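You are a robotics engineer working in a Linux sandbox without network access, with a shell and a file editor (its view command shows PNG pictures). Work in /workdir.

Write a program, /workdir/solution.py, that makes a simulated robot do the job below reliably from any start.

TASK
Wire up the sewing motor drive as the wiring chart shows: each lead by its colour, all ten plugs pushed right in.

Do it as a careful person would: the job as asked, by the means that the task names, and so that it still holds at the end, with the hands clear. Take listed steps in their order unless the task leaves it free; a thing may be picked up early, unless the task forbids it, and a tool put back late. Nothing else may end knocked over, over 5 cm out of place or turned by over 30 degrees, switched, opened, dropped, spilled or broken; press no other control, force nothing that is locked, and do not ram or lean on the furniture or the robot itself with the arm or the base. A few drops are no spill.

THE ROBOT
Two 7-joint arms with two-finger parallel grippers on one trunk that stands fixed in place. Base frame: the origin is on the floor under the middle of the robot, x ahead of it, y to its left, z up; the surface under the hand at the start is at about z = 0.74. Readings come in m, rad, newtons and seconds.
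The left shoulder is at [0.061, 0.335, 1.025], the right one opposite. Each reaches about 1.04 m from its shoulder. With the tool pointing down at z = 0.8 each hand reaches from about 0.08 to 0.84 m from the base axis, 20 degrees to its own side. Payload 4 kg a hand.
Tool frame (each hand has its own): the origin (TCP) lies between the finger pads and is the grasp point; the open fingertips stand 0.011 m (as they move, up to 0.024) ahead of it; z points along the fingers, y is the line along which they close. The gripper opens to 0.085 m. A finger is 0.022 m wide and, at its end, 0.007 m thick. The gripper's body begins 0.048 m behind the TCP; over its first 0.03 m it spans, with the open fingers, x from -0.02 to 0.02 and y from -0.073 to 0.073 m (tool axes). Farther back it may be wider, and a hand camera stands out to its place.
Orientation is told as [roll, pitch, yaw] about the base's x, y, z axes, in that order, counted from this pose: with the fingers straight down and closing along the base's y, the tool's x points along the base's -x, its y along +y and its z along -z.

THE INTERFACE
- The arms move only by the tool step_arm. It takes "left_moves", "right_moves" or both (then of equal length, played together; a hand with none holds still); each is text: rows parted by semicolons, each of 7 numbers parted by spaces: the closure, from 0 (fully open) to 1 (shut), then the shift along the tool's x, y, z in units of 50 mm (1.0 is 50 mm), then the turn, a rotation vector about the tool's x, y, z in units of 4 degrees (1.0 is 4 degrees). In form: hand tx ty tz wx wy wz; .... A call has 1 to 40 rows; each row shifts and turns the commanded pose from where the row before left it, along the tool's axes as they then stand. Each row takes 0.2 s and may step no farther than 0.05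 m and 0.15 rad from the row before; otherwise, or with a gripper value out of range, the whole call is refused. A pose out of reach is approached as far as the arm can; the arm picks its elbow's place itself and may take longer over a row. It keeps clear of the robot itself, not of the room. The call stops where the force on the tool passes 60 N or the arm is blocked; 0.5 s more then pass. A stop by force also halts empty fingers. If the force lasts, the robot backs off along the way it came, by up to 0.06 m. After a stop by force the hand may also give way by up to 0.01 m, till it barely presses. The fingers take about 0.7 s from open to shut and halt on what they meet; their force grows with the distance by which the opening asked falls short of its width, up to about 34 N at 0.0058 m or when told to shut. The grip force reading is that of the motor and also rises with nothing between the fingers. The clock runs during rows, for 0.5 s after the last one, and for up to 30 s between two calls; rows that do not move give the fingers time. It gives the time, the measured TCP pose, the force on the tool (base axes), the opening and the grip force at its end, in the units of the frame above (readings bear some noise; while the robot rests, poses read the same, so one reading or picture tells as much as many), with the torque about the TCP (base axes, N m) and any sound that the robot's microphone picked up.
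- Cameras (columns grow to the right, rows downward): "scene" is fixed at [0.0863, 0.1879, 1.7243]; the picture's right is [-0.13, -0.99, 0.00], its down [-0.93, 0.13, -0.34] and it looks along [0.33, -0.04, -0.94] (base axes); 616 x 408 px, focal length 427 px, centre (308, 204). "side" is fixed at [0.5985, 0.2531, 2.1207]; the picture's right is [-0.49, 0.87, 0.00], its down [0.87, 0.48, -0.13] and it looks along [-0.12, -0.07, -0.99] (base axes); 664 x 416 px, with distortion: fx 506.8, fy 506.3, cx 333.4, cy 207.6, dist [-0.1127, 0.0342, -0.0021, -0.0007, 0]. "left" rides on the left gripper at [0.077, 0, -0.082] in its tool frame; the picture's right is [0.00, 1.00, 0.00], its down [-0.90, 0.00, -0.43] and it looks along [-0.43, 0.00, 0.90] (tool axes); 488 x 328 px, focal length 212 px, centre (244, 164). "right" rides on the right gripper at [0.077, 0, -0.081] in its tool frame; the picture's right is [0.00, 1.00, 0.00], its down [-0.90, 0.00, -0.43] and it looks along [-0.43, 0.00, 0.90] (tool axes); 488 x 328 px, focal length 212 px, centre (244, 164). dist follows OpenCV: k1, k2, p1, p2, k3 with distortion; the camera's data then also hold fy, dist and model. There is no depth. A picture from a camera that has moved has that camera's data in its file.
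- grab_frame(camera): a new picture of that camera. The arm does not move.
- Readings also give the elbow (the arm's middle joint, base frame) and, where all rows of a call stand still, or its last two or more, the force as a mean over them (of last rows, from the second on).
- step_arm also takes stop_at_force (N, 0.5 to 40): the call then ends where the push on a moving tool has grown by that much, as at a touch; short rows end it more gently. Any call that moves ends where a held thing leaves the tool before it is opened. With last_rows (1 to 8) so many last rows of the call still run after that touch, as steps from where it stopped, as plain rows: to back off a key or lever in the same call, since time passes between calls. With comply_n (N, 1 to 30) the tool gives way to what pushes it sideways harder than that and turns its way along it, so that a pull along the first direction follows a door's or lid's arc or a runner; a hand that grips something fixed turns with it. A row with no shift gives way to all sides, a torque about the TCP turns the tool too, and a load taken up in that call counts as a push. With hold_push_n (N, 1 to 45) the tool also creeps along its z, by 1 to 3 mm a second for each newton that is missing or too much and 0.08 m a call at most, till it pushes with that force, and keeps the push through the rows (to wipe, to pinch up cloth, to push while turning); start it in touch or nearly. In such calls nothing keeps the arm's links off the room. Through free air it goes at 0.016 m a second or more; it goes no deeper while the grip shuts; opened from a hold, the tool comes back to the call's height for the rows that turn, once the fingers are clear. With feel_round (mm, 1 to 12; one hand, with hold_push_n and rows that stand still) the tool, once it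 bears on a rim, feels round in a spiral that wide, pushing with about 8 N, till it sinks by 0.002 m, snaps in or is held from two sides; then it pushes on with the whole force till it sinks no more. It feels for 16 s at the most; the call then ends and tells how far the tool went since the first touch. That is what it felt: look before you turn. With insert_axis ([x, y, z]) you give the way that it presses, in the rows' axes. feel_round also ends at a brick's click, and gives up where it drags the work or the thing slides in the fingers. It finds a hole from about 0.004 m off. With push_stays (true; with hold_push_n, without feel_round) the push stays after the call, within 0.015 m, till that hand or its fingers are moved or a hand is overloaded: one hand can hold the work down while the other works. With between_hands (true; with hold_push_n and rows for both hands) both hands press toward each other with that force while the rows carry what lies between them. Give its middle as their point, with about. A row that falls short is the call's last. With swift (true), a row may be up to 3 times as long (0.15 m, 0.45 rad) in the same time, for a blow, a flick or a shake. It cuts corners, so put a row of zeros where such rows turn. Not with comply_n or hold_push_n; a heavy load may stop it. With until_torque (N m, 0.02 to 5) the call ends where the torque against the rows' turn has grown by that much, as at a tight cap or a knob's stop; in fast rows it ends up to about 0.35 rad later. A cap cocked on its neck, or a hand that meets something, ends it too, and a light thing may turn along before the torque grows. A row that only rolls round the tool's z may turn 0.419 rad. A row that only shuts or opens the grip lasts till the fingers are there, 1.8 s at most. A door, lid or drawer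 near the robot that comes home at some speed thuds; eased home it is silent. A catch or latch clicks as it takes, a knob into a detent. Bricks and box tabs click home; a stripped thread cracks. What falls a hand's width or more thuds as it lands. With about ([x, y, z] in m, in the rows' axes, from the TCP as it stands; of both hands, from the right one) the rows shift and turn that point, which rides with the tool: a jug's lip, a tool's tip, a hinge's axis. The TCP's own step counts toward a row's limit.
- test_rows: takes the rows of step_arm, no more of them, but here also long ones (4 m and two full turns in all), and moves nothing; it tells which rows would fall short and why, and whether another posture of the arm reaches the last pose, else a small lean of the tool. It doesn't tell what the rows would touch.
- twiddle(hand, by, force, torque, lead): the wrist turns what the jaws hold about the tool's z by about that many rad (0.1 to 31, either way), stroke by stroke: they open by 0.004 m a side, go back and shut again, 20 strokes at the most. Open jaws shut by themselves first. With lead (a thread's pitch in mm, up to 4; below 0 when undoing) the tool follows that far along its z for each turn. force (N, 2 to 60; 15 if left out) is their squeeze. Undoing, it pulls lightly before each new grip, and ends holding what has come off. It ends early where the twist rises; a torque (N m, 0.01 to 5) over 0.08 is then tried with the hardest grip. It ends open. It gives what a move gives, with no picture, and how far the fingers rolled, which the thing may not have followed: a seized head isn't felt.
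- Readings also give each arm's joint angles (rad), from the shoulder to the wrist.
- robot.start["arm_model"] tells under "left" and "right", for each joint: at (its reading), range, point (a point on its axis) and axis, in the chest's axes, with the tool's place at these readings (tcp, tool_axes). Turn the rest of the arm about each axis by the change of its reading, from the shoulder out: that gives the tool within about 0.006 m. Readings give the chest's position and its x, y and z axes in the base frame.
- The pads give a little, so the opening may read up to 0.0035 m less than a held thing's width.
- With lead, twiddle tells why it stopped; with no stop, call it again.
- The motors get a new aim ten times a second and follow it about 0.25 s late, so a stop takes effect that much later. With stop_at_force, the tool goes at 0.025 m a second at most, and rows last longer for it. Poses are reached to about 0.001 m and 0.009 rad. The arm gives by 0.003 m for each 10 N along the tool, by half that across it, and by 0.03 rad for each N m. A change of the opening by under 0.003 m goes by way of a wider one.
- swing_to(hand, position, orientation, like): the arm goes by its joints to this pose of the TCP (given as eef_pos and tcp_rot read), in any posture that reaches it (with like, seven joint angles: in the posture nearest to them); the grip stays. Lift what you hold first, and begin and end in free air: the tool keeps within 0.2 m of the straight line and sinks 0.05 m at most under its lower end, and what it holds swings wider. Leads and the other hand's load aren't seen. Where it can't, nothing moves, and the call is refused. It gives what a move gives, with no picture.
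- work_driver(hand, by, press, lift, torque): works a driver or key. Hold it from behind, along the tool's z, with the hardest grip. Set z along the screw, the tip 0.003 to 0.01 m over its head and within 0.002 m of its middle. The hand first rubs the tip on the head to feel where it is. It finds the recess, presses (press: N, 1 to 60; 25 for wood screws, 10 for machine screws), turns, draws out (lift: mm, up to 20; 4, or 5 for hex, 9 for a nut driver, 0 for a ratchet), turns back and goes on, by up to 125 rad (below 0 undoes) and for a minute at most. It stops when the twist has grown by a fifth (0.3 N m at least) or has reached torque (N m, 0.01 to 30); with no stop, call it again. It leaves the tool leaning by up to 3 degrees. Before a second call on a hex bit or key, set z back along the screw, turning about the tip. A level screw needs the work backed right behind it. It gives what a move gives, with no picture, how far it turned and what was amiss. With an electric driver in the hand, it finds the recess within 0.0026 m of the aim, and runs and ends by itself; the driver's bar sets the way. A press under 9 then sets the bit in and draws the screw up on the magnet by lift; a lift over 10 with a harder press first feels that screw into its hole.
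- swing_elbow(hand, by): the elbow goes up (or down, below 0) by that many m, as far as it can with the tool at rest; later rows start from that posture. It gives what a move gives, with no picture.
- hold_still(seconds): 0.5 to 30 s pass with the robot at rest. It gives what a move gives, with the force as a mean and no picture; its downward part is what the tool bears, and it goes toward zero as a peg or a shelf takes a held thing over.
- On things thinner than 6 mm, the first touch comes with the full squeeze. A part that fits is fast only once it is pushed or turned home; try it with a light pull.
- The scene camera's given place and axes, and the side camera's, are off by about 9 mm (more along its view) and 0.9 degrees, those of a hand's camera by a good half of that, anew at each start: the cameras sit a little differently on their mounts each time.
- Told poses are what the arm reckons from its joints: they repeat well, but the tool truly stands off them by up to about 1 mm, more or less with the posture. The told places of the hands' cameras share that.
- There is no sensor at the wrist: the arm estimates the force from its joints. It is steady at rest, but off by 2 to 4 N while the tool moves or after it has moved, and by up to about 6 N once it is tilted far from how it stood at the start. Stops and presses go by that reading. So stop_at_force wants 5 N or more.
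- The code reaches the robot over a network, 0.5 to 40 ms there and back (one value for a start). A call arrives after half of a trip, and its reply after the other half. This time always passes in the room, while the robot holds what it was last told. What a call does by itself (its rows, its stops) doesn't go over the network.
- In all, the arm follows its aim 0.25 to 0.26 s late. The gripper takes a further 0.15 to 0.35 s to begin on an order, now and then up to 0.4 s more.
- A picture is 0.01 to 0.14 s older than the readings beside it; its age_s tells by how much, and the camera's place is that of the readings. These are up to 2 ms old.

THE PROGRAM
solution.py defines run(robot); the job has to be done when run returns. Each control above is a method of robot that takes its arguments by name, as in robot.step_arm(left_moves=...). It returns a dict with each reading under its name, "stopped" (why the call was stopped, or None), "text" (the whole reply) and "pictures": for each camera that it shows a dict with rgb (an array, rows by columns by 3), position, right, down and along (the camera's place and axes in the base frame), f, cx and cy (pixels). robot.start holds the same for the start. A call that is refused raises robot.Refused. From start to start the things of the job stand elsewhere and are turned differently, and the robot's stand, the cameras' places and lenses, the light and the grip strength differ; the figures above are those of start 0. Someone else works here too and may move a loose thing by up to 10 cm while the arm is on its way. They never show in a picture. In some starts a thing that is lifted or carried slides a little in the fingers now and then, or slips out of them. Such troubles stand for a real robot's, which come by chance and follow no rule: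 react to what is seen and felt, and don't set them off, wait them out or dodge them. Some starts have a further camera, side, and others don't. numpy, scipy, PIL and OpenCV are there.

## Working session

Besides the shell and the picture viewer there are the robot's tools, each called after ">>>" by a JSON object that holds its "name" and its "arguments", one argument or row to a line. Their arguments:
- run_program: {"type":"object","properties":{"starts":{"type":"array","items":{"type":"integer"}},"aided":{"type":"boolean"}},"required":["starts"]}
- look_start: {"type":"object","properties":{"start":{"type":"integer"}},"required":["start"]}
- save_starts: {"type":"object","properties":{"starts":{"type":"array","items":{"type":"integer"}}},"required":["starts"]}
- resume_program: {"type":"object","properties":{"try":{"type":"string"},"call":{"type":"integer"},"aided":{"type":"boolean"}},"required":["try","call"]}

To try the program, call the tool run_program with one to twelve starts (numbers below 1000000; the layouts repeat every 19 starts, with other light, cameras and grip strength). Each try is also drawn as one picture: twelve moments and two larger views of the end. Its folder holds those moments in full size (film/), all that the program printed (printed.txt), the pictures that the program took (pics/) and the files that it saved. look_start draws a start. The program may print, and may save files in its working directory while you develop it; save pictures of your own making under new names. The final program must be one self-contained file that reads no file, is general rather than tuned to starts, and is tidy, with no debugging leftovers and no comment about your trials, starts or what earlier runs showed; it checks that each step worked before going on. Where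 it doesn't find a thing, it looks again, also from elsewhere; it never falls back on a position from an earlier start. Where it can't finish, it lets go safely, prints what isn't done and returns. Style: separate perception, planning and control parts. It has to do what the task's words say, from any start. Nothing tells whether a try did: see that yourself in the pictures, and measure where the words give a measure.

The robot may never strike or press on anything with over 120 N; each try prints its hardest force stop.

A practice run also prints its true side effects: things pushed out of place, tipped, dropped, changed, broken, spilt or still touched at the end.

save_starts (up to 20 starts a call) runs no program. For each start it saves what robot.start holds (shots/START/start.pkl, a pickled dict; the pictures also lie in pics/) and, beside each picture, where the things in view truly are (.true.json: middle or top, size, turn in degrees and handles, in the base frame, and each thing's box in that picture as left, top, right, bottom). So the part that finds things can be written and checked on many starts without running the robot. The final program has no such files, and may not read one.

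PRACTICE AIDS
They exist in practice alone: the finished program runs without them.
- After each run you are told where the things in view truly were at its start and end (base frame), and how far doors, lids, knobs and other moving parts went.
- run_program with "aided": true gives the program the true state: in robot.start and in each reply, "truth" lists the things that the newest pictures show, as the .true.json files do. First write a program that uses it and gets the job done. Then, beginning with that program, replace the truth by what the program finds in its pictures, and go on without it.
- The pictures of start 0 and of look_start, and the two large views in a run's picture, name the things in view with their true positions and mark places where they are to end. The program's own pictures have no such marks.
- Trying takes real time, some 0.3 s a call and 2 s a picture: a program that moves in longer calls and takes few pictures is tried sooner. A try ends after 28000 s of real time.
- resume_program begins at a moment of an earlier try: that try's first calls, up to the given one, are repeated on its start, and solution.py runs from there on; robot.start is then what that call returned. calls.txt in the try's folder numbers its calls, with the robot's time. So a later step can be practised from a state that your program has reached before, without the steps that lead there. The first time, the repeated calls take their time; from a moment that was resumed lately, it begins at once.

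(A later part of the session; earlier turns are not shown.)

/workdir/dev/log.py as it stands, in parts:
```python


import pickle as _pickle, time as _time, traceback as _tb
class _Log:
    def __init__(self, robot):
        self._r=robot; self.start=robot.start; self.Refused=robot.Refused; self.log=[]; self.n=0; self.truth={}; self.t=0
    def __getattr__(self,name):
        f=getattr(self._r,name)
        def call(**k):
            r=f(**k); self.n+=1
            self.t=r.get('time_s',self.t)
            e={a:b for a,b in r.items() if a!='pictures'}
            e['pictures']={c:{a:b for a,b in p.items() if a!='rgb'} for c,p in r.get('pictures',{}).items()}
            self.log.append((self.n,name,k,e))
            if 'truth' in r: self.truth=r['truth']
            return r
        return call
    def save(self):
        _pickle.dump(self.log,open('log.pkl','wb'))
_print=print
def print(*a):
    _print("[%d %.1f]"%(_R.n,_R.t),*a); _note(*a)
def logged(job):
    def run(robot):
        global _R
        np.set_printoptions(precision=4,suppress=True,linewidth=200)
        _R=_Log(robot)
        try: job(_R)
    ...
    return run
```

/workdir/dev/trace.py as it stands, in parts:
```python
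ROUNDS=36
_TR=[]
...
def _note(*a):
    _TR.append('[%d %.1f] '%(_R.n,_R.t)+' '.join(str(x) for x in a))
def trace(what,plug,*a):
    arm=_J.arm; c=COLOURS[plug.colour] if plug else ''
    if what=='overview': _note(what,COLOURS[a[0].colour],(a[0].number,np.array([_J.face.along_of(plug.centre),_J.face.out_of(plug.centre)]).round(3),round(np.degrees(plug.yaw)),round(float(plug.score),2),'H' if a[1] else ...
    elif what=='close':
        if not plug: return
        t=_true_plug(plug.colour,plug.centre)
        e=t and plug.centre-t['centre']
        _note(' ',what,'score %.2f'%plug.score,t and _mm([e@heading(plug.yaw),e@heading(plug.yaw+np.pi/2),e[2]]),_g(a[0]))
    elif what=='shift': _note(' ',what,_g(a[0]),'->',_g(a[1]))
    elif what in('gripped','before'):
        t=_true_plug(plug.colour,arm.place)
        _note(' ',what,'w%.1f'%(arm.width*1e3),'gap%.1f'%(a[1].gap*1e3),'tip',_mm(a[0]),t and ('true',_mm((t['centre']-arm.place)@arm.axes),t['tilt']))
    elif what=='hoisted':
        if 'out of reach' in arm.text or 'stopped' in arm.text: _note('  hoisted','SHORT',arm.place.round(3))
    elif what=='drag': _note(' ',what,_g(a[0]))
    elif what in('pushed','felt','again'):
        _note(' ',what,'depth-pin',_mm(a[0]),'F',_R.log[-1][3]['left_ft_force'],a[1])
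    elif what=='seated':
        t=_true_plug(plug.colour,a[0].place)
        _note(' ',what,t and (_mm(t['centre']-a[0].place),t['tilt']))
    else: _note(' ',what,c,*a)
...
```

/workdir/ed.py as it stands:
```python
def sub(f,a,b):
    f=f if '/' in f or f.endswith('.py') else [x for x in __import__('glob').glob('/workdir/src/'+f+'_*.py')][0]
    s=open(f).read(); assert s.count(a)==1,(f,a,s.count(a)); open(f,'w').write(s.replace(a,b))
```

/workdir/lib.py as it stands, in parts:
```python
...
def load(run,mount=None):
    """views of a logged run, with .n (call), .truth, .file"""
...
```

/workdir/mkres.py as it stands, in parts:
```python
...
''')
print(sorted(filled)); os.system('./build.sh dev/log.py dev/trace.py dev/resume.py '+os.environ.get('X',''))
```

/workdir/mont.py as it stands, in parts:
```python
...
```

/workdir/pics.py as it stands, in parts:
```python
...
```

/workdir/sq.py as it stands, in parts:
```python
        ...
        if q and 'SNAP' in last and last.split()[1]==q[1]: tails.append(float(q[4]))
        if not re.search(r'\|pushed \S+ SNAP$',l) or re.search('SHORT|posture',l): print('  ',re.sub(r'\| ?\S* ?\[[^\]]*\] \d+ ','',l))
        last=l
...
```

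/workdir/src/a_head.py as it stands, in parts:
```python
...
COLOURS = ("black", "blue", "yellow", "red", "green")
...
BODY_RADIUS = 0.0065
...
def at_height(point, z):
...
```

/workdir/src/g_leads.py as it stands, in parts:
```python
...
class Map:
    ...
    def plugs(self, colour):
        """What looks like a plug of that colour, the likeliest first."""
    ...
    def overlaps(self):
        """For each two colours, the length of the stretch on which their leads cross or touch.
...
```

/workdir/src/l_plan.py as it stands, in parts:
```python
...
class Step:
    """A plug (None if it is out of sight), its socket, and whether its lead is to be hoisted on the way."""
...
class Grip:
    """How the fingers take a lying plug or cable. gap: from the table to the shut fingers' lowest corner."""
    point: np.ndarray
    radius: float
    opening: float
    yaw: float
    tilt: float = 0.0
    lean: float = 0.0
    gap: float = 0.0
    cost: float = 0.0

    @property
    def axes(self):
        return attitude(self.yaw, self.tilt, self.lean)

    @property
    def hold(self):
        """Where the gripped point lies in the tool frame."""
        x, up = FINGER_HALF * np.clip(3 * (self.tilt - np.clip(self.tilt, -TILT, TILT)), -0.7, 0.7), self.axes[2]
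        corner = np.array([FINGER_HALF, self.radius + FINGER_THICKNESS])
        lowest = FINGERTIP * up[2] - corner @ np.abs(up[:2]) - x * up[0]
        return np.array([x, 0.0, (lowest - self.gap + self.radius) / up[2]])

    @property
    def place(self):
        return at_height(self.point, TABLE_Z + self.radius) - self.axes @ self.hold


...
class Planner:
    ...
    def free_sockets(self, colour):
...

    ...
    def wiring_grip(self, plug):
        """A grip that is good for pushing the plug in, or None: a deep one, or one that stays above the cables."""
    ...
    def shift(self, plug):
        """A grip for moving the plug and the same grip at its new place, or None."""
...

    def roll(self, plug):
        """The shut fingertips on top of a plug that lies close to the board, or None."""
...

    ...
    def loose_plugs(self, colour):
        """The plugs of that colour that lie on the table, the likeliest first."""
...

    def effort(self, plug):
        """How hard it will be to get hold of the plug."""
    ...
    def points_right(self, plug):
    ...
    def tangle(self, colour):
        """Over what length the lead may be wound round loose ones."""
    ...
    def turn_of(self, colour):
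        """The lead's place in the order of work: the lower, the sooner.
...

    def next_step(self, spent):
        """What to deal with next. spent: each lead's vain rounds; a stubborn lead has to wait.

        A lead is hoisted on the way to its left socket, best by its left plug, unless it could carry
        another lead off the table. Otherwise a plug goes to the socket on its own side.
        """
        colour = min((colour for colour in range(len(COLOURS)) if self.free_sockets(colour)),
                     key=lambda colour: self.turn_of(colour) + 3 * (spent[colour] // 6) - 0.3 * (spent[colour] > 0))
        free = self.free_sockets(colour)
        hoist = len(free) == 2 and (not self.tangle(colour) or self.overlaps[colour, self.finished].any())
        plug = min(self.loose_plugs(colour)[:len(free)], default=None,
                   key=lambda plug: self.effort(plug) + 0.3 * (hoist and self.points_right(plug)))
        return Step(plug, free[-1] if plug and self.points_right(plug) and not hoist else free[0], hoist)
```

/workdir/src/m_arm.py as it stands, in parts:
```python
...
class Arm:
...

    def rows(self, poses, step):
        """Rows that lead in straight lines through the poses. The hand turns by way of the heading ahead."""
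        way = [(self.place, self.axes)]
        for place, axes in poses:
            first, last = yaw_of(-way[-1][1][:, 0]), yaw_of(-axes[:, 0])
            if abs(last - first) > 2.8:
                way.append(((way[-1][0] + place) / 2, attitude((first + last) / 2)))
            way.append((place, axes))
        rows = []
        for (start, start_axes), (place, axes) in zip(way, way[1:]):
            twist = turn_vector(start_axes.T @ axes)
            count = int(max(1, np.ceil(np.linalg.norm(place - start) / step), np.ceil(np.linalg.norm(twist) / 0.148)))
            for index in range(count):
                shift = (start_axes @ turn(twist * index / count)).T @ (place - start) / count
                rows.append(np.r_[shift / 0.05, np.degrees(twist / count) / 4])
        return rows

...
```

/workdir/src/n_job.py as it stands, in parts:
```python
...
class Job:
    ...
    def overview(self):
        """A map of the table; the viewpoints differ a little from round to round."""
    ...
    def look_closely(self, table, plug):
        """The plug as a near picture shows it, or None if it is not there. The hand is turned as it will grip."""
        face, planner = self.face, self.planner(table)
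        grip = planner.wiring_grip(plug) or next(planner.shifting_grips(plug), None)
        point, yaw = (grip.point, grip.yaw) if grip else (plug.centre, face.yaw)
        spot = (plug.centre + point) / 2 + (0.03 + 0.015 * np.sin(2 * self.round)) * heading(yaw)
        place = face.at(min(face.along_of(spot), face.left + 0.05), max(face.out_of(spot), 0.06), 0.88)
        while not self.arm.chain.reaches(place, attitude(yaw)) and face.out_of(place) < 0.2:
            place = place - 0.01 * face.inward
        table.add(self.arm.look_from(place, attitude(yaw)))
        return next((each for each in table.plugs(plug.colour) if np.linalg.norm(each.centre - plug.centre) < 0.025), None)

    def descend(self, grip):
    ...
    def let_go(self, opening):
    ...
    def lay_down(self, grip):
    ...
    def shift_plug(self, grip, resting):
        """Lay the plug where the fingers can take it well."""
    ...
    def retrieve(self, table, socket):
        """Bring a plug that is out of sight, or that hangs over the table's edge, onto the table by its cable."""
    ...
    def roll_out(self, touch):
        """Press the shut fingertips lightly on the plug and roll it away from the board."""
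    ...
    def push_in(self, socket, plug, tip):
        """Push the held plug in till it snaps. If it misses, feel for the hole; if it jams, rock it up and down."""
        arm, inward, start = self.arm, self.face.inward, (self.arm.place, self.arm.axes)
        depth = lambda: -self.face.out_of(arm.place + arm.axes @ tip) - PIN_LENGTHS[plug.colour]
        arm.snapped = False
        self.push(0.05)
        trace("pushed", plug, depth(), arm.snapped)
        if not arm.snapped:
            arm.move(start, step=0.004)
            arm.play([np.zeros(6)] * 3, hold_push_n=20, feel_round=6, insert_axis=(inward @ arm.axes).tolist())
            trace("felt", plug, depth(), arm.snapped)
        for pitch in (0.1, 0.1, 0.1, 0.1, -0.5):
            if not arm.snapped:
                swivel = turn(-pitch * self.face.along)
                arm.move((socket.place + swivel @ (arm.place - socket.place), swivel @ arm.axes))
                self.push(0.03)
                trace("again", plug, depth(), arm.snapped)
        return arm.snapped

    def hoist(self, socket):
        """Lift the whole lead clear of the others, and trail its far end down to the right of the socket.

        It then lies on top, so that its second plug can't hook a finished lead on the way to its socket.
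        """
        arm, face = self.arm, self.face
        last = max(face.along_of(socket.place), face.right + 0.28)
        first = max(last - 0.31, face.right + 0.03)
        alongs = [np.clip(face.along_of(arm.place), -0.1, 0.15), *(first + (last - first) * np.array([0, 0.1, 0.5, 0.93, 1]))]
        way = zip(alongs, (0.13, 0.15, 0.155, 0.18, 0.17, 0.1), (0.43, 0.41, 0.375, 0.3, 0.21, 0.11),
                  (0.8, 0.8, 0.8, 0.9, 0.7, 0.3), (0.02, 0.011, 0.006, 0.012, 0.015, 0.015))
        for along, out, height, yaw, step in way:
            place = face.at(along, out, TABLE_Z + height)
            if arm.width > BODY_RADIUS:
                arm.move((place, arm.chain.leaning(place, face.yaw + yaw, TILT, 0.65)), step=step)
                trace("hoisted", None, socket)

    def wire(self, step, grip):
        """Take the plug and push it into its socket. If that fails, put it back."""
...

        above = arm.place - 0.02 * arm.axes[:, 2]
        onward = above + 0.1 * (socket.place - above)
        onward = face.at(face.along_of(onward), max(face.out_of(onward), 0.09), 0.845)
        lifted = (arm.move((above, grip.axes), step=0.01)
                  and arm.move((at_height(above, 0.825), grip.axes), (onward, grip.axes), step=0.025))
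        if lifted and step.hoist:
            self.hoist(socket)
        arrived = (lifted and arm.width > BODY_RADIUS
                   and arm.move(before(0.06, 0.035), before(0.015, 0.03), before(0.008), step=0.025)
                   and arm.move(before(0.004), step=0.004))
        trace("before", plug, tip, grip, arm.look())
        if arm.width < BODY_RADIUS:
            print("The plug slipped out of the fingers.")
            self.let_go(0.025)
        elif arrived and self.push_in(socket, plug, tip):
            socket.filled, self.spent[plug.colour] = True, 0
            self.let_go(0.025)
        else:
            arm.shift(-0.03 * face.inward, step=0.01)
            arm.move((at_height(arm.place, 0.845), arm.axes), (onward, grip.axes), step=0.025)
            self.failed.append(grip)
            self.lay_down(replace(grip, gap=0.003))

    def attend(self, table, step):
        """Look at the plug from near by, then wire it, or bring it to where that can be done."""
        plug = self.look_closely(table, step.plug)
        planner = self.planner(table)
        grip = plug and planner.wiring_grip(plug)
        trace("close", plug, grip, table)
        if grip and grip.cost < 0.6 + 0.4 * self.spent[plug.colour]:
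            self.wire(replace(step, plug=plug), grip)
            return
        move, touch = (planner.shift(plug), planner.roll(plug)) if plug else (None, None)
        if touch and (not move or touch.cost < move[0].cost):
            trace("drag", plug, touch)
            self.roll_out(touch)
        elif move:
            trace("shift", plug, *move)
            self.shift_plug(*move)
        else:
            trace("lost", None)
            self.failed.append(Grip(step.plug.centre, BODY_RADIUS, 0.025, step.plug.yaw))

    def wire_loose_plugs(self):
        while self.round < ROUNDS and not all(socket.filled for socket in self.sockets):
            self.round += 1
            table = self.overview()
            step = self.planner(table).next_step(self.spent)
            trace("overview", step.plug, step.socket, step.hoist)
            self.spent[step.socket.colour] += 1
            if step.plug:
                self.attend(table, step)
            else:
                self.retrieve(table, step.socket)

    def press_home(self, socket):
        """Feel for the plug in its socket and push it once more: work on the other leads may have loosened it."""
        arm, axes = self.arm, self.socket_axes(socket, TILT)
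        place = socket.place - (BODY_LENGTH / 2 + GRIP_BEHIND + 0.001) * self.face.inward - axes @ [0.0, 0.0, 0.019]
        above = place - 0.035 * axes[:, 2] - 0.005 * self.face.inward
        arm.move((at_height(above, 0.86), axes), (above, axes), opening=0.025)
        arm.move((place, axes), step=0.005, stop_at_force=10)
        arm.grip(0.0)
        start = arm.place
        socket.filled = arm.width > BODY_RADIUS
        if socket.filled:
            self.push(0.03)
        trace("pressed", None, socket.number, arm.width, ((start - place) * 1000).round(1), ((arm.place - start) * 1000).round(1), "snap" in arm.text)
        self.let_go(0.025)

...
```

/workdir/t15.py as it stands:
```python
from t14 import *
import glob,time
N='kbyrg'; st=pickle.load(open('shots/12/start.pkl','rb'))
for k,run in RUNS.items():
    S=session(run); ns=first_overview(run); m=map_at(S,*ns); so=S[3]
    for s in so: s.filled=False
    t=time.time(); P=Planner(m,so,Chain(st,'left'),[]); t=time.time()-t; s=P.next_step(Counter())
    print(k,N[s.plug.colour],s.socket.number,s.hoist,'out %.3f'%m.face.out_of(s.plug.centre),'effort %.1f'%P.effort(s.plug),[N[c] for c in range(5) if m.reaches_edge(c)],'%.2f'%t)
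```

```bash
cd /workdir && python3 - <<'E'
import sys; sys.path.insert(0,'/workdir')
from ed import sub
s=open('src/l_plan.py').read(); i=s.index('    def next_step(self, spent):')
s=s[:i]+'''    def next_lead(self, spent):
        """The colour to deal with next. spent: each lead's vain rounds; a stubborn lead has to wait."""
        return min((colour for colour in range(len(COLOURS)) if self.free_sockets(colour)),
                   key=lambda colour: self.turn_of(colour) + 3 * (spent[colour] // 6) - 0.3 * (spent[colour] > 0))

    def next_step(self, colour):
        """Which plug of the lead goes where.

        A lead is hoisted on the way to its left socket, best by its left plug, unless it could carry
        another lead off the table. Otherwise a plug goes to the socket on its own side.
        """
        free = self.free_sockets(colour)
        hoist = len(free) == 2 and (not self.tangle(colour) or self.overlaps[colour, self.finished].any())
        plug = min(self.loose_plugs(colour)[:len(free)], default=None,
                   key=lambda plug: self.effort(plug) + 0.3 * (hoist and self.points_right(plug)))
        return Step(plug, free[-1] if plug and self.points_right(plug) and not hoist else free[0], hoist)
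'''
open('src/l_plan.py','w').write(s)
sub('n','''        """The plug as a near picture shows it, or None if it is not there. The hand is turned as it will grip."""
''','''        """Add a near picture of the plug to the map. The hand is turned as it will grip."""
''')
sub('n','''        return next((each for each in table.plugs(plug.colour) if np.linalg.norm(each.centre - plug.centre) < 0.025), None)
''','''
    def choose(self, table, colour):
        """The next step for the lead, once a near picture has borne out the choice of its plug."""
        looked = []
        while True:
            step = self.planner(table).next_step(colour)
            if not step.plug or any(np.linalg.norm(step.plug.centre - spot) < 0.025 for spot in looked):
                return step
            looked.append(step.plug.centre)
            self.look_closely(table, step.plug)
''')
s=open('src/n_job.py').read(); i=s.index('    def attend(self'); j=s.index('    def press_home(')
s=s[:i]+'''    def attend(self, table, step):
        """Wire the plug, or bring it to where that can be done."""
        planner, plug = self.planner(table), step.plug
        grip = planner.wiring_grip(plug)
        trace("close", plug, grip, table)
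        if grip and grip.cost < 0.6 + 0.4 * self.spent[plug.colour]:
            self.wire(step, grip)
            return
        move, touch = planner.shift(plug), planner.roll(plug)
        if touch and (not move or touch.cost < move[0].cost):
            trace("drag", plug, touch)
            self.roll_out(touch)
        elif move:
            trace("shift", plug, *move)
            self.shift_plug(*move)
        else:
            trace("lost", None)
            self.failed.append(Grip(plug.centre, BODY_RADIUS, 0.025, plug.yaw))

    def wire_loose_plugs(self):
        while self.round < ROUNDS and not all(socket.filled for socket in self.sockets):
            self.round += 1
            table = self.overview()
            trace("map", None)
            colour = self.planner(table).next_lead(self.spent)
            self.spent[colour] += 1
            step = self.choose(table, colour)
            trace("overview", step.plug, step.socket, step.hoist)
            if step.plug:
                self.attend(table, step)
            else:
                self.retrieve(table, step.socket)

'''+s[j:]
open('src/n_job.py','w').write(s)
sub('m','''    def rows(self, poses, step):''','''    @property
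    def holds_plug(self):
        return not self.opening and self.width > BODY_RADIUS

    def rows(self, poses, step):''') if False else sub('src/m_arm.py','''    def rows(self, poses, step):''','''    @property
    def holds_plug(self):
        return not self.opening and self.width > BODY_RADIUS

    def rows(self, poses, step):''')
sub('n','''        if not arm.snapped:
            arm.move(start, step=0.004)''','''        if arm.holds_plug and not arm.snapped:
            arm.move(start, step=0.004)''')
sub('n','''            if not arm.snapped:
                swivel''','''            if arm.holds_plug and not arm.snapped:
                swivel''')
sub('n','''            if arm.width > BODY_RADIUS:
                arm.move((place, arm.chain''','''            if arm.holds_plug:
                arm.move((place, arm.chain''')
sub('n','''(lifted and arm.width > BODY_RADIUS
''','''(lifted and arm.holds_plug
''')
sub('n','''        if arm.width < BODY_RADIUS:
            print("The plug slipped out of the fingers.")
            self.let_go(0.025)
        elif arrived and self.push_in(socket, plug, tip):
            socket.filled, self.spent[plug.colour] = True, 0
            self.let_go(0.025)
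        else:
            arm.shift(-0.03 * face.inward, step=0.01)
            arm.move((at_height(arm.place, 0.845), arm.axes), (onward, grip.axes), step=0.025)
            self.failed.append(grip)
            self.lay_down(replace(grip, gap=0.003))
''','''        if arrived and self.push_in(socket, plug, tip):
            socket.filled, self.spent[plug.colour] = True, 0
            self.let_go(0.025)
        elif arm.holds_plug:
            arm.shift(-0.03 * face.inward, step=0.01)
            arm.move((at_height(arm.place, 0.845), arm.axes), (onward, grip.axes), step=0.025)
            self.failed.append(grip)
            self.lay_down(replace(grip, gap=0.003))
        else:
            print(f"The {COLOURS[plug.colour]} plug slipped out of the fingers; it is taken up again.")
            self.let_go(0.025)
''')
sub('n','''        socket.filled = arm.width > BODY_RADIUS
''','''        socket.filled = arm.holds_plug
''')
sub('dev/trace.py','''    if what=='overview': _note(what,''','''    if what=='map': _J.n0=_R.n
    elif what=='overview': _note2(what,''')
sub('dev/trace.py','''def trace(what,''','''def _note2(*a):
    _TR.append('[%d %.1f] '%(_J.n0,_R.t)+' '.join(str(x) for x in a)+(' looks%d'%((_R.n-_J.n0)//2) if _R.n-_J.n0>2 else ''))
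def trace(what,''')
sub('t15.py','s=P.next_step(Counter())','s=P.next_step(P.next_lead(Counter()))')
sub('sq.py',"'SHORT|posture'","'SHORT|posture|looks'")
E
./build.sh dev/log.py dev/trace.py; python3 t15.py | head -3; python3 - <<'E'
import pickle
L=pickle.load(open('/workdir/runs/024_start3003/log.pkl','rb'))
for n,name,k,e in L:
    if 117<=n<=123 and 'left_eef_pos' in e: print(n,round(e['left_gripper_width']*1e3,1),(e['stopped'] or '')[:110],'|',e['text'][:0])
E
```

```text
1395 solution.py
0 k 3 False out 0.052 effort 0.3 [] 0.02
1 g 7 True out 0.132 effort 0.6 [] 0.02
2 k 1 False out 0.081 effort 0.4 [] 0.01
118 0.0 stopped in row 4 (left hand): the held thing left the tool; the commanded pose is now the measured one | 
119 0.0  | 
120 0.0  | 
121 0.0  | 
122 0.0 stopped in row 6 (left hand): the force on the tool changed by as much as was asked; the commanded pose now li | 
123 0.0  | 
```

>>> {"name": "run_program", "arguments": {
  "starts": [4009,4012,4015,4016,4017,4023,4024,4027,4019,4022],
  "aided": true
}}

```text
start 4009: the program ran to its end; ended at 617 s after 368 calls; force stops 0; side effects: none; picture: runs/025_start4009/film.png
truly, at the start (base frame, m): black lead middle [0.417, 0.062, 0.744]; black plug middle [0.402, 0.247, 0.746], turned -2.0 degrees; black plug middle [0.454, -0.12, 0.746], turned -166.0 degrees; yellow lead middle [0.338, 0.076, 0.742]; yellow plug middle [0.358, 0.261, 0.746], turned 178.0 degrees; yellow plug middle [0.317, -0.11, 0.746], turned 180.0 degrees; blue lead middle [0.442, 0.172, 0.742]; blue plug middle [0.428, 0.358, 0.746], turned -173.0 degrees; blue plug middle [0.444, -0.013, 0.746], turned -162.0 degrees; red lead middle [0.333, 0.253, 0.742]; red plug middle [0.378, 0.434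, 0.746], turned 171.0 degrees; red plug middle [0.288, 0.072, 0.746], turned 172.0 degrees; green lead middle [0.392, 0.171, 0.742]; green plug middle [0.391, 0.36, 0.746], turned -175.0 degrees; green plug middle [0.394, -0.017, 0.746], turned -172.0 degrees; case lid middle [0.5, -0.305, 0.776], turned -180.0 degrees
truly, at the end (base frame, m): black lead middle [0.399, 0.314, 0.761]; black plug middle [0.492, 0.393, 0.782], turned -92.0 degrees; black plug middle [0.492, 0.24, 0.782], turned -91.0 degrees; yellow lead middle [0.403, 0.107, 0.76]; yellow plug middle [0.492, 0.013, 0.782], turned -93.0 degrees; yellow plug middle [0.492, 0.2, 0.782], turned -85.0 degrees; blue lead middle [0.398, 0.238, 0.771]; blue plug middle [0.492, 0.16, 0.782], turned 89.0 degrees; blue plug middle [0.491, 0.313, 0.782], turned -99.0 degrees; red lead middle [0.402, 0.032, 0.76]; red plug middle [0.492, 0.12, 0.781], turned 102.0 degrees; red plug middle [0.492, -0.059, 0.782], turned 88.0 degrees; green lead middle [0.404, -0.013, 0.76]; green plug middle [0.494, -0.107, 0.782], turned -86.0 degrees; green plug middle [0.494, 0.08, 0.782], turned 61.0 degrees; grey darning wool middle [0.348, -0.487, 0.761], turned -90.0 degrees
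[368 616.8] filled 10

start 4012: the program ran to its end; ended at 523 s after 319 calls; force stops 0; side effects: none; picture: runs/025_start4012/film.png
truly, at the start (base frame, m): black lead middle [0.457, -0.033, 0.742]; black plug middle [0.461, 0.154, 0.746], turned -176.0 degrees; black plug middle [0.454, -0.219, 0.746], turned -174.0 degrees; yellow lead middle [0.393, -0.058, 0.742]; yellow plug middle [0.401, 0.128, 0.746], turned 178.0 degrees; yellow plug middle [0.389, -0.245, 0.746], turned -174.0 degrees; blue lead middle [0.515, 0.099, 0.742]; blue plug middle [0.508, 0.286, 0.746], turned -173.0 degrees; blue plug middle [0.521, -0.088, 0.746], turned -172.0 degrees; red lead middle [0.385, 0.156, 0.742]; red plug middle [0.404, 0.341, 0.746], turned -180.0 degrees; red plug middle [0.369, -0.031, 0.746], turned -180.0 degrees; green lead middle [0.443, 0.088, 0.742]; green plug middle [0.455, 0.277, 0.746], turned -179.0 degrees; green plug middle [0.432, -0.1, 0.746], turned -177.0 degrees; case lid middle [0.55, -0.405, 0.776], turned -180.0 degrees
truly, at the end (base frame, m): black lead middle [0.449, 0.22, 0.761]; black plug middle [0.542, 0.14, 0.782], turned -92.0 degrees; black plug middle [0.542, 0.293, 0.782], turned -70.0 degrees; yellow lead middle [0.453, 0.009, 0.762]; yellow plug middle [0.542, -0.087, 0.782], turned -100.0 degrees; yellow plug middle [0.542, 0.1, 0.782], turned 80.0 degrees; blue lead middle [0.449, 0.137, 0.76]; blue plug middle [0.542, 0.213, 0.782], turned -176.0 degrees; blue plug middle [0.542, 0.06, 0.783], turned 103.0 degrees; red lead middle [0.453, -0.067, 0.76]; red plug middle [0.542, 0.02, 0.782], turned 97.0 degrees; red plug middle [0.542, -0.159, 0.782], turned 89.0 degrees; green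 lead middle [0.454, -0.111, 0.76]; green plug middle [0.544, -0.207, 0.782], turned -93.0 degrees; green plug middle [0.544, -0.02, 0.782], turned -96.0 degrees; red button tube middle [0.332, -0.55, 0.762], turned -90.0 degrees
[319 523.1] filled 10

start 4015: the program ran to its end; ended at 525 s after 315 calls; force stops 0; side effects: none; picture: runs/025_start4015/film.png
truly, at the start (base frame, m): black lead middle [0.417, -0.005, 0.743]; black plug middle [0.363, 0.173, 0.747], turned -171.0 degrees; black plug middle [0.443, -0.189, 0.746], turned 3.0 degrees; yellow lead middle [0.352, 0.022, 0.742]; yellow plug middle [0.347, 0.209, 0.746], turned -174.0 degrees; yellow plug middle [0.355, -0.164, 0.746], turned -171.0 degrees; blue lead middle [0.471, 0.134, 0.742]; blue plug middle [0.465, 0.321, 0.746], turned -173.0 degrees; blue plug middle [0.478, -0.052, 0.746], turned -172.0 degrees; red lead middle [0.293, 0.175, 0.742]; red plug middle [0.317, 0.36, 0.746], turned 178.0 degrees; red plug middle [0.268, -0.01, 0.746], turned 178.0 degrees; green lead middle [0.398, 0.073, 0.742]; green plug middle [0.408, 0.262, 0.746], turned -177.0 degrees; green plug middle [0.387, -0.115, 0.746], turned -177.0 degrees; case lid middle [0.5, -0.405, 0.776], turned -180.0 degrees
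truly, at the end (base frame, m): black lead middle [0.399, 0.219, 0.76]; black plug middle [0.492, 0.293, 0.782], turned 93.0 degrees; black plug middle [0.492, 0.14, 0.782], turned 62.0 degrees; yellow lead middle [0.404, 0.009, 0.76]; yellow plug middle [0.492, -0.087, 0.782], turned -114.0 degrees; yellow plug middle [0.492, 0.1, 0.782], turned 55.0 degrees; blue lead middle [0.402, 0.13, 0.764]; blue plug middle [0.492, 0.213, 0.782], turned 84.0 degrees; blue plug middle [0.492, 0.06, 0.782], turned -91.0 degrees; red lead middle [0.402, -0.067, 0.761]; red plug middle [0.492, 0.02, 0.782], turned 100.0 degrees; red plug middle [0.492, -0.159, 0.782], turned 87.0 degrees; green lead middle [0.404, -0.111, 0.759]; green plug middle [0.494, -0.207, 0.782], turned -94.0 degrees; green plug middle [0.494, -0.02, 0.782], turned 77.0 degrees; red button tube middle [0.282, -0.55, 0.762], turned -90.0 degrees
[315 524.5] filled 10

start 4016: the program ran to its end; ended at 489 s after 304 calls; force stops 0; side effects: none; picture: runs/025_start4016/film.png
truly, at the start (base frame, m): black lead middle [0.537, -0.037, 0.742]; black plug middle [0.528, 0.15, 0.746], turned -178.0 degrees; black plug middle [0.55, -0.223, 0.746], turned -169.0 degrees; yellow lead middle [0.432, -0.001, 0.742]; yellow plug middle [0.436, 0.186, 0.746], turned -177.0 degrees; yellow plug middle [0.427, -0.188, 0.746], turned -176.0 degrees; blue lead middle [0.548, 0.069, 0.742]; blue plug middle [0.529, 0.255, 0.746], turned -168.0 degrees; blue plug middle [0.567, -0.117, 0.746], turned -165.0 degrees; red lead middle [0.373, 0.094, 0.742]; red plug middle [0.375, 0.28, 0.746], turned -175.0 degrees; red plug middle [0.373, -0.093, 0.746], turned -175.0 degrees; green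 lead middle [0.478, 0.101, 0.742]; green plug middle [0.467, 0.29, 0.746], turned -172.0 degrees; green plug middle [0.489, -0.087, 0.746], turned -170.0 degrees; brown darning wool middle [0.382, -0.4, 0.761], turned -90.0 degrees
truly, at the end (base frame, m): black lead middle [0.499, 0.22, 0.761]; black plug middle [0.592, 0.14, 0.782], turned -90.0 degrees; black plug middle [0.592, 0.293, 0.782], turned 85.0 degrees; yellow lead middle [0.504, 0.009, 0.76]; yellow plug middle [0.592, -0.087, 0.782], turned -92.0 degrees; yellow plug middle [0.592, 0.1, 0.782], turned 86.0 degrees; blue lead middle [0.499, 0.135, 0.76]; blue plug middle [0.592, 0.213, 0.782], turned 110.0 degrees; blue plug middle [0.592, 0.06, 0.783], turned 171.0 degrees; red lead middle [0.502, -0.067, 0.762]; red plug middle [0.592, 0.02, 0.782], turned 92.0 degrees; red plug middle [0.592, -0.159, 0.782], turned 89.0 degrees; green lead middle [0.504, -0.112, 0.76]; green plug middle [0.594, -0.207, 0.782], turned -113.0 degrees; green plug middle [0.594, -0.02, 0.782], turned -70.0 degrees; red button tube middle [0.382, -0.55, 0.762], turned -90.0 degrees
[304 489.0] filled 10

start 4017: the program ran to its end; ended at 513 s after 317 calls; force stops 0; side effects: none; picture: runs/025_start4017/film.png
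truly, at the start (base frame, m): black lead middle [0.465, -0.058, 0.742]; black plug middle [0.451, 0.129, 0.746], turned -171.0 degrees; black plug middle [0.478, -0.244, 0.746], turned -169.0 degrees; yellow lead middle [0.412, -0.008, 0.742]; yellow plug middle [0.403, 0.178, 0.746], turned -173.0 degrees; yellow plug middle [0.421, -0.195, 0.746], turned -171.0 degrees; blue lead middle [0.518, 0.103, 0.742]; blue plug middle [0.514, 0.29, 0.746], turned -174.0 degrees; blue plug middle [0.523, -0.084, 0.746], turned -172.0 degrees; red lead middle [0.348, 0.155, 0.742]; red plug middle [0.376, 0.339, 0.746], turned 177.0 degrees; red plug middle [0.32, -0.03, 0.746], turned 177.0 degrees; green lead middle [0.447, 0.091, 0.742]; green plug middle [0.454, 0.28, 0.746], turned -177.0 degrees; green plug middle [0.44, -0.097, 0.746], turned -176.0 degrees; case lid middle [0.55, -0.405, 0.776], turned -180.0 degrees
truly, at the end (base frame, m): black lead middle [0.449, 0.207, 0.764]; black plug middle [0.542, 0.293, 0.782], turned 90.0 degrees; black plug middle [0.542, 0.14, 0.782], turned -82.0 degrees; yellow lead middle [0.454, 0.009, 0.76]; yellow plug middle [0.542, -0.087, 0.782], turned -95.0 degrees; yellow plug middle [0.542, 0.1, 0.782], turned -77.0 degrees; blue lead middle [0.449, 0.139, 0.761]; blue plug middle [0.542, 0.06, 0.782], turned -92.0 degrees; blue plug middle [0.542, 0.213, 0.782], turned -85.0 degrees; red lead middle [0.452, -0.067, 0.761]; red plug middle [0.542, 0.02, 0.782], turned -99.0 degrees; red plug middle [0.542, -0.159, 0.782], turned 86.0 degrees; green lead middle [0.454, -0.112, 0.76]; green plug middle [0.544, -0.207, 0.782], turned -91.0 degrees; green plug middle [0.544, -0.02, 0.782], turned -83.0 degrees; red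 button tube middle [0.332, -0.55, 0.762], turned -90.0 degrees
[317 512.5] filled 10

start 4023: the program ran to its end; ended at 534 s after 313 calls; force stops 0; side effects: none; picture: runs/025_start4023/film.png
truly, at the start (base frame, m): black lead middle [0.439, -0.077, 0.742]; black plug middle [0.491, 0.102, 0.746], turned 174.0 degrees; black plug middle [0.394, -0.258, 0.746], turned 178.0 degrees; yellow lead middle [0.307, -0.016, 0.742]; yellow plug middle [0.266, 0.166, 0.746], turned -164.0 degrees; yellow plug middle [0.345, -0.199, 0.746], turned -161.0 degrees; blue lead middle [0.457, 0.155, 0.743]; blue plug middle [0.437, 0.341, 0.746], turned 1.0 degrees; blue plug middle [0.492, -0.028, 0.747], turned 177.0 degrees; red lead middle [0.342, 0.139, 0.743]; red plug middle [0.375, 0.323, 0.746], turned -43.0 degrees; red plug middle [0.296, -0.043, 0.747], turned 134.0 degrees; green lead middle [0.385, 0.057, 0.742]; green plug middle [0.4, 0.245, 0.746], turned -180.0 degrees; green plug middle [0.37, -0.131, 0.746], turned -178.0 degrees; case lid middle [0.5, -0.405, 0.776], turned -180.0 degrees
truly, at the end (base frame, m): black lead middle [0.398, 0.218, 0.76]; black plug middle [0.492, 0.14, 0.782], turned -91.0 degrees; black plug middle [0.492, 0.293, 0.782], turned 64.0 degrees; yellow lead middle [0.403, 0.009, 0.761]; yellow plug middle [0.492, -0.087, 0.782], turned -93.0 degrees; yellow plug middle [0.492, 0.1, 0.782], turned 70.0 degrees; blue lead middle [0.4, 0.138, 0.758]; blue plug middle [0.492, 0.213, 0.782], turned -97.0 degrees; blue plug middle [0.492, 0.06, 0.782], turned 59.0 degrees; red lead middle [0.403, -0.067, 0.759]; red plug middle [0.492, 0.02, 0.782], turned 105.0 degrees; red plug middle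 [0.492, -0.159, 0.782], turned 88.0 degrees; green lead middle [0.403, -0.113, 0.762]; green plug middle [0.494, -0.02, 0.782], turned 97.0 degrees; green plug middle [0.494, -0.207, 0.782], turned 88.0 degrees; red button tube middle [0.282, -0.55, 0.762], turned -90.0 degrees
[313 533.6] filled 10

start 4024: the program ran to its end; ended at 477 s after 289 calls; force stops 0; side effects: none; picture: runs/025_start4024/film.png
truly, at the start (base frame, m): black lead middle [0.455, -0.012, 0.742]; black plug middle [0.458, 0.175, 0.746], turned -178.0 degrees; black plug middle [0.455, -0.199, 0.746], turned -174.0 degrees; yellow lead middle [0.355, 0.004, 0.742]; yellow plug middle [0.392, 0.187, 0.746], turned 173.0 degrees; yellow plug middle [0.317, -0.179, 0.746], turned 174.0 degrees; blue lead middle [0.502, 0.064, 0.742]; blue plug middle [0.521, 0.25, 0.746], turned 179.0 degrees; blue plug middle [0.484, -0.121, 0.746], turned -179.0 degrees; red lead middle [0.367, 0.153, 0.742]; red plug middle [0.411, 0.334, 0.746], turned 172.0 degrees; red plug middle [0.322, -0.029, 0.746], turned 172.0 degrees; green lead middle [0.432, 0.051, 0.742]; green plug middle [0.449, 0.239, 0.746], turned 177.0 degrees; green plug middle [0.416, -0.138, 0.746], turned -178.0 degrees; case lid middle [0.55, -0.405, 0.776], turned -180.0 degrees
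truly, at the end (base frame, m): black lead middle [0.449, 0.206, 0.764]; black plug middle [0.542, 0.293, 0.782], turned 90.0 degrees; black plug middle [0.542, 0.14, 0.782], turned 40.0 degrees; yellow lead middle [0.453, 0.009, 0.763]; yellow plug middle [0.542, -0.087, 0.782], turned -88.0 degrees; yellow plug middle [0.542, 0.1, 0.782], turned 84.0 degrees; blue lead middle [0.45, 0.141, 0.761]; blue plug middle [0.542, 0.06, 0.782], turned 89.0 degrees; blue plug middle [0.542, 0.213, 0.782], turned -84.0 degrees; red lead middle [0.453, -0.067, 0.76]; red plug middle [0.542, 0.02, 0.782], turned 116.0 degrees; red plug middle [0.542, -0.159, 0.782], turned 90.0 degrees; green lead middle [0.454, -0.111, 0.76]; green plug middle [0.544, -0.207, 0.782], turned -92.0 degrees; green plug middle [0.544, -0.02, 0.782], turned -37.0 degrees; red button tube middle [0.332, -0.55, 0.762], turned -90.0 degrees
[289 477.4] filled 10

start 4027: the program ran to its end; ended at 723 s after 435 calls; force stops 0; side effects: none; picture: runs/025_start4027/film.png
truly, at the start (base frame, m): black lead middle [0.478, -0.086, 0.749]; black plug middle [0.462, 0.1, 0.746], turned -177.0 degrees; black plug middle [0.498, -0.271, 0.746], turned 8.0 degrees; yellow lead middle [0.475, -0.084, 0.746]; yellow plug middle [0.5, 0.101, 0.746], turned -7.0 degrees; yellow plug middle [0.442, -0.268, 0.746], turned 166.0 degrees; blue lead middle [0.486, 0.017, 0.744]; blue plug middle [0.483, 0.203, 0.746], turned 9.0 degrees; blue plug middle [0.476, -0.167, 0.747], turned 166.0 degrees; red lead middle [0.351, 0.196, 0.742]; red plug middle [0.396, 0.377, 0.746], turned 172.0 degrees; red plug middle [0.307, 0.014, 0.746], turned 173.0 degrees; green lead middle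 [0.392, 0.105, 0.742]; green plug middle [0.357, 0.29, 0.747], turned 30.0 degrees; green plug middle [0.425, -0.081, 0.746], turned -165.0 degrees; case lid middle [0.55, -0.405, 0.776], turned -180.0 degrees
truly, at the end (base frame, m): black lead middle [0.494, 0.2, 0.777]; black plug middle [0.542, 0.14, 0.782], turned 89.0 degrees; black plug middle [0.542, 0.293, 0.782], turned -88.0 degrees; yellow lead middle [0.511, 0.039, 0.799]; yellow plug middle [0.542, 0.1, 0.782], turned -90.0 degrees; yellow plug middle [0.542, -0.087, 0.782], turned -170.0 degrees; blue lead middle [0.45, 0.137, 0.761]; blue plug middle [0.542, 0.06, 0.782], turned -91.0 degrees; blue plug middle [0.542, 0.213, 0.783], turned -95.0 degrees; red lead middle [0.453, -0.067, 0.76]; red plug middle [0.542, 0.02, 0.782], turned -108.0 degrees; red plug middle [0.542, -0.159, 0.782], turned 88.0 degrees; green lead middle [0.453, -0.117, 0.762]; green plug middle [0.544, -0.207, 0.782], turned -91.0 degrees; green plug middle [0.544, -0.02, 0.782], turned -88.0 degrees; red button tube middle [0.332, -0.55, 0.762], turned -90.0 degrees
[435 723.2] filled 10

start 4019: the program ran to its end; ended at 568 s after 344 calls; force stops 0; side effects: none; picture: runs/025_start4019/film.png
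truly, at the start (base frame, m): black lead middle [0.496, -0.023, 0.747]; black plug middle [0.385, 0.094, 0.749], turned 174.0 degrees; black plug middle [0.51, -0.199, 0.746], turned 176.0 degrees; yellow lead middle [0.398, -0.055, 0.742]; yellow plug middle [0.391, 0.132, 0.746], turned -78.0 degrees; yellow plug middle [0.401, -0.242, 0.746], turned -173.0 degrees; blue lead middle [0.519, 0.065, 0.743]; blue plug middle [0.53, 0.25, 0.746], turned -18.0 degrees; blue plug middle [0.542, -0.119, 0.747], turned 168.0 degrees; red lead middle [0.378, 0.065, 0.742]; red plug middle [0.382, 0.251, 0.746], turned -174.0 degrees; red plug middle [0.375, -0.122, 0.746], turned -175.0 degrees; green lead middle [0.423, 0.104, 0.742]; green plug middle [0.422, 0.293, 0.746], turned -175.0 degrees; green plug middle [0.423, -0.084, 0.746], turned -173.0 degrees; case lid middle [0.55, -0.405, 0.776], turned -180.0 degrees
truly, at the end (base frame, m): black lead middle [0.45, 0.221, 0.76]; black plug middle [0.542, 0.14, 0.782], turned -92.0 degrees; black plug middle [0.542, 0.293, 0.782], turned -77.0 degrees; yellow lead middle [0.453, 0.009, 0.761]; yellow plug middle [0.542, -0.087, 0.782], turned -89.0 degrees; yellow plug middle [0.542, 0.1, 0.782], turned 77.0 degrees; blue lead middle [0.455, 0.119, 0.764]; blue plug middle [0.542, 0.213, 0.782], turned 89.0 degrees; blue plug middle [0.542, 0.06, 0.782], turned 93.0 degrees; red lead middle [0.452, -0.067, 0.762]; red plug middle [0.542, -0.159, 0.782], turned -91.0 degrees; red plug middle [0.542, 0.02, 0.782], turned 96.0 degrees; green lead middle [0.454, -0.112, 0.76]; green plug middle [0.544, -0.207, 0.782], turned -87.0 degrees; green plug middle [0.544, -0.02, 0.782], turned 52.0 degrees; red button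 tube middle [0.332, -0.55, 0.762], turned -90.0 degrees
[344 568.1] filled 10

start 4022: the program ran to its end; ended at 884 s after 543 calls; force stops 0; side effects: none; picture: runs/025_start4022/film.png
truly, at the start (base frame, m): black lead middle [0.625, 0.024, 0.742]; black plug middle [0.624, 0.211, 0.746], turned -174.0 degrees; black plug middle [0.626, -0.162, 0.746], turned -173.0 degrees; yellow lead middle [0.535, -0.005, 0.742]; yellow plug middle [0.493, 0.177, 0.746], turned -162.0 degrees; yellow plug middle [0.576, -0.187, 0.746], turned -161.0 degrees; blue lead middle [0.6, 0.113, 0.743]; blue plug middle [0.59, 0.3, 0.747], turned 174.0 degrees; blue plug middle [0.608, -0.073, 0.746], turned -10.0 degrees; red lead middle [0.48, 0.016, 0.742]; red plug middle [0.43, 0.196, 0.746], turned -159.0 degrees; red plug middle [0.531, -0.164, 0.746], turned -159.0 degrees; green lead middle [0.581, 0.201, 0.742]; green plug middle [0.613, 0.387, 0.746], turned 176.0 degrees; green plug middle [0.55, 0.014, 0.746], turned 178.0 degrees; brown darning wool middle [0.432, -0.35, 0.761], turned -90.0 degrees
truly, at the end (base frame, m): black lead middle [0.55, 0.264, 0.764]; black plug middle [0.642, 0.343, 0.782], turned 90.0 degrees; black plug middle [0.642, 0.19, 0.782], turned 90.0 degrees; yellow lead middle [0.555, 0.058, 0.759]; yellow plug middle [0.642, 0.15, 0.782], turned -86.0 degrees; yellow plug middle [0.642, -0.037, 0.781], turned 69.0 degrees; blue lead middle [0.551, 0.181, 0.764]; blue plug middle [0.642, 0.263, 0.782], turned 89.0 degrees; blue plug middle [0.642, 0.11, 0.782], turned 95.0 degrees; red lead middle [0.554, -0.014, 0.758]; red plug middle [0.642, 0.07, 0.782], turned -95.0 degrees; red plug middle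 [0.642, -0.109, 0.782], turned 85.0 degrees; green lead middle [0.556, -0.081, 0.765]; green plug middle [0.644, -0.157, 0.782], turned -96.0 degrees; green plug middle [0.644, 0.03, 0.782], turned -90.0 degrees; red button tube middle [0.432, -0.5, 0.762], turned -90.0 degrees
[543 884.0] filled 10
```

```bash
cd /workdir && cp -r src old/v6 && python3 sq.py '025_start4027' '025_start4022' '025_start4009' | cut -c1-170; python3 t17.py '025*' | cut -c1-170; python3 pics.py 025_start4027 3 0.9 60 100 150 190 230 435
```

```text
025_start4027 21 rounds
   40 yellow 4 [0.042 0.057] 79 0.95 '' |z-0.5 c1.49 |cable l-8 c0.96 0.067,-0.011,85>0.117,0.059,85
   73 black 1 [-0.28 0.05] -65 0.96 'H' looks2 |z-0.5 c0.13 |pushed 1.3 SNAP
   99 black 3 [0.004 0.112] 63 0.9 '' |z-1.5 c2.51 |plug l0 c2.70 0.112,0.004,63>0.072,-0.036,40
   114 black 3 [-0.018 0.088] 30 0.95 '' |z-0.5 c3.30 |plug l0 c1.89 0.081,-0.014,30>0.111,0.056,52
   129 black 3 [0.018 0.107] 60 0.9 '' |z-3.5 c2.85 |plug l0 c2.63 0.103,0.025,60>0.083,0.005,60
   144 black 3 [0.001 0.087] 54 0.8 '' |z-1.5 c3.14 |plug l0 c2.51 0.083,0.007,54>0.073,-0.013,54
   177 blue 2 [0.139 0.015] 98 0.96 'H' |z-0.5 c- |drag r0.0 o0 yaw-0 t6 l0 gap11.5 cost1.20 out0.019  |touched [0.001 0.0001 -0.0005]
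   188 blue 2 [0.153 0.085] 118 0.99 'H' |z-6.5 c2.34 |cable l0 c0.95 0.062,0.116,-39>0.112,0.166,-39
   203 blue 2 [0.175 0.12] 139 0.99 'H' |z-4.5 c- |plug l0 c0.31 0.120,0.175,-41>0.120,0.205,-64
   218 blue 2 [0.175 0.097] 116 0.97 'H' |z-4.5 c0.80 |pushed -7.5  |felt -4.6  |again -4.9  |again -4.2  |again -3.2  |again 0.1 SNAP |posture [-0.422 0.386 -1.014 1.785
   255 blue 5 [-0.112 0.148] -74 0.99 '' |z0.5 c1.92 |cable l0 c0.81 0.169,-0.042,-77>0.149,0.108,-77
   pressed 4 0.0129 [-0.7 0.1 0.3] [1.3 0. 0.3] False
   pressed 7 0.0129 [-3.2 0. 0.6] [0.5 0.3 0.5] False
025_start4022 22 rounds
   22 blue 2 [0.252 0.064] 94 0.96 '' |z-0.5 c2.22 |cable l-8 c1.08 0.055,0.179,85>0.085,0.189,85
   37 blue 2 [0.265 0.08] 84 0.95 '' looks2 |z-0.5 c0.00 |pushed 0.5 SNAP
   75 black 1 [0.163 0.03] 90 0.97 'H' |z0.5 c- |drag r0.0 o0 yaw0 t6 l0 gap11.5 cost1.20 out0.024 a |touched [0.0006 0.0005 0.0007]
   86 black 1 [0.163 0.051] 90 0.94 'H' |z0.5 c- |plug l-14 c0.24 0.051,0.163,90>0.150,0.243,113
   167 green 10 [-0.289 0.052] -53 0.9 '' |z-0.5 c- |cable l0 c1.40 0.127,-0.137,-69>0.237,-0.106,-69
   182 green 10 [-0.24 0.14] -34 0.96 '' |z-0.5 c0.00 |pushed -12.0  |felt 0.1 SNAP
   202 yellow 4 [0.13 0.161] 100 0.78 'H' |z-0.5 c4.19 |cable l0 c0.92 0.142,0.039,86>0.102,0.039,86
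   pressed 7 0.0 [0.2 0.1 0.] [0. 0. 0.] False
   361 green 7 [0.061 0.09] 68 0.73 '' |z-0.5 c3.95 |cable l0 c1.46 0.147,-0.108,-70>0.137,-0.228,-70
   376 green 7 [-0.041 0.137] 64 0.83 '' |z-0.5 c9.09 |cable l0 c0.80 0.161,-0.111,70>0.101,-0.081,70
   391 green 7 [-0.024 0.139] 98 0.85 '' |z-3.5 c4.68 |cable l0 c0.92 0.147,-0.113,50>0.137,-0.023,50
   406 green 7 [0.018 0.152] 95 0.93 '' |z-2.5 c4.57 |cable l0 c1.10 0.165,-0.100,69>0.105,-0.181,69
   421 green 7 [-0.028 0.168] 69 0.93 '' |z-2.5 c1.12 |pushed -12.4  |felt -7.7  |again -8.4  |again -6.6  |again -6.2  |again -3.9  |again -4.8 
   455 green 7 [-0.029 0.17] 69 0.92 '' |z-2.5 c1.13 |pushed -12.2  |felt -7.2  |again -5.2  |again -4.6  |again 0.6 SNAP
025_start4009 16 rounds
   22 black 1 [0.198 0.102] 90 0.99 '' looks2 |z0.5 c0.62 |pushed -0.7 SNAP
   84 blue 5 'unseen' |cable l0 c0.05 0.230,0.260,0>0.133,0.155,71 |missed 14.4 mm wide 63.9 mm off.
   93 blue 5 'unseen' |cable l0 c0.18 0.213,0.260,0>0.124,0.165,71 |missed 14.7 mm wide 11.3 mm off.
   104 blue 5 'unseen' |cable l0 c0.60 0.188,0.263,12>0.112,0.179,71
   119 blue 5 [0.238 0.141] 46 0.53 '' |z-35.5 c3.64 |cable l0 c0.80 0.196,0.188,37>0.156,0.208,37
   134 blue 5 'unseen' |cable l0 c0.00 0.225,0.200,18>0.136,0.152,71 |missed 15.4 mm wide 4.1 mm off.
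   145 blue 5 'unseen' |cable l0 c0.15 0.207,0.205,18>0.126,0.163,71
   184 green 10 [-0.204 0.271] -117 0.77 '' |z-0.5 c0.00 |pushed -15.8  |felt -3.3 SNAP
tails out [ 52  57  77 106 112 112 148 164 179 194 215 215 250 271]
025_start4016 40 blue 5 s [107   0   0   0   0] black 0.11 outs [0.08, 0.05]>[0.11, 0.08]
025_start4022 217 yellow 4 H [7 0 0 0 7] green 0.06 outs [0.01, 0.08]>[0.01, 0.09] PULLED
025_start4027 40 yellow 4 s [  0 207   0   0   0] black 0.05 outs [0.09, 0.06]>[0.08, 0.05]; blue 0.07 outs [0.07, 0.08]>[0.07, 0.1]
025_start4027 73 black 1 H [ 0 18  0  0  0] blue 0.11 outs [0.07, 0.1]>[0.07, 0.2]
025_start4027 99 black 3 s [  0 239   8   0   0] blue 0.09 outs [0.07, 0.2]>[0.03, 0.16]
025_start4027 114 black 3 s [ 0 15  2  0  0] blue 0.08 outs [0.03, 0.16]>[0.03, 0.18]
025_start4027 159 black 3 w [ 0 32 43  0  0] blue 0.06 outs [0.03, 0.19]>[0.01, 0.08]
```

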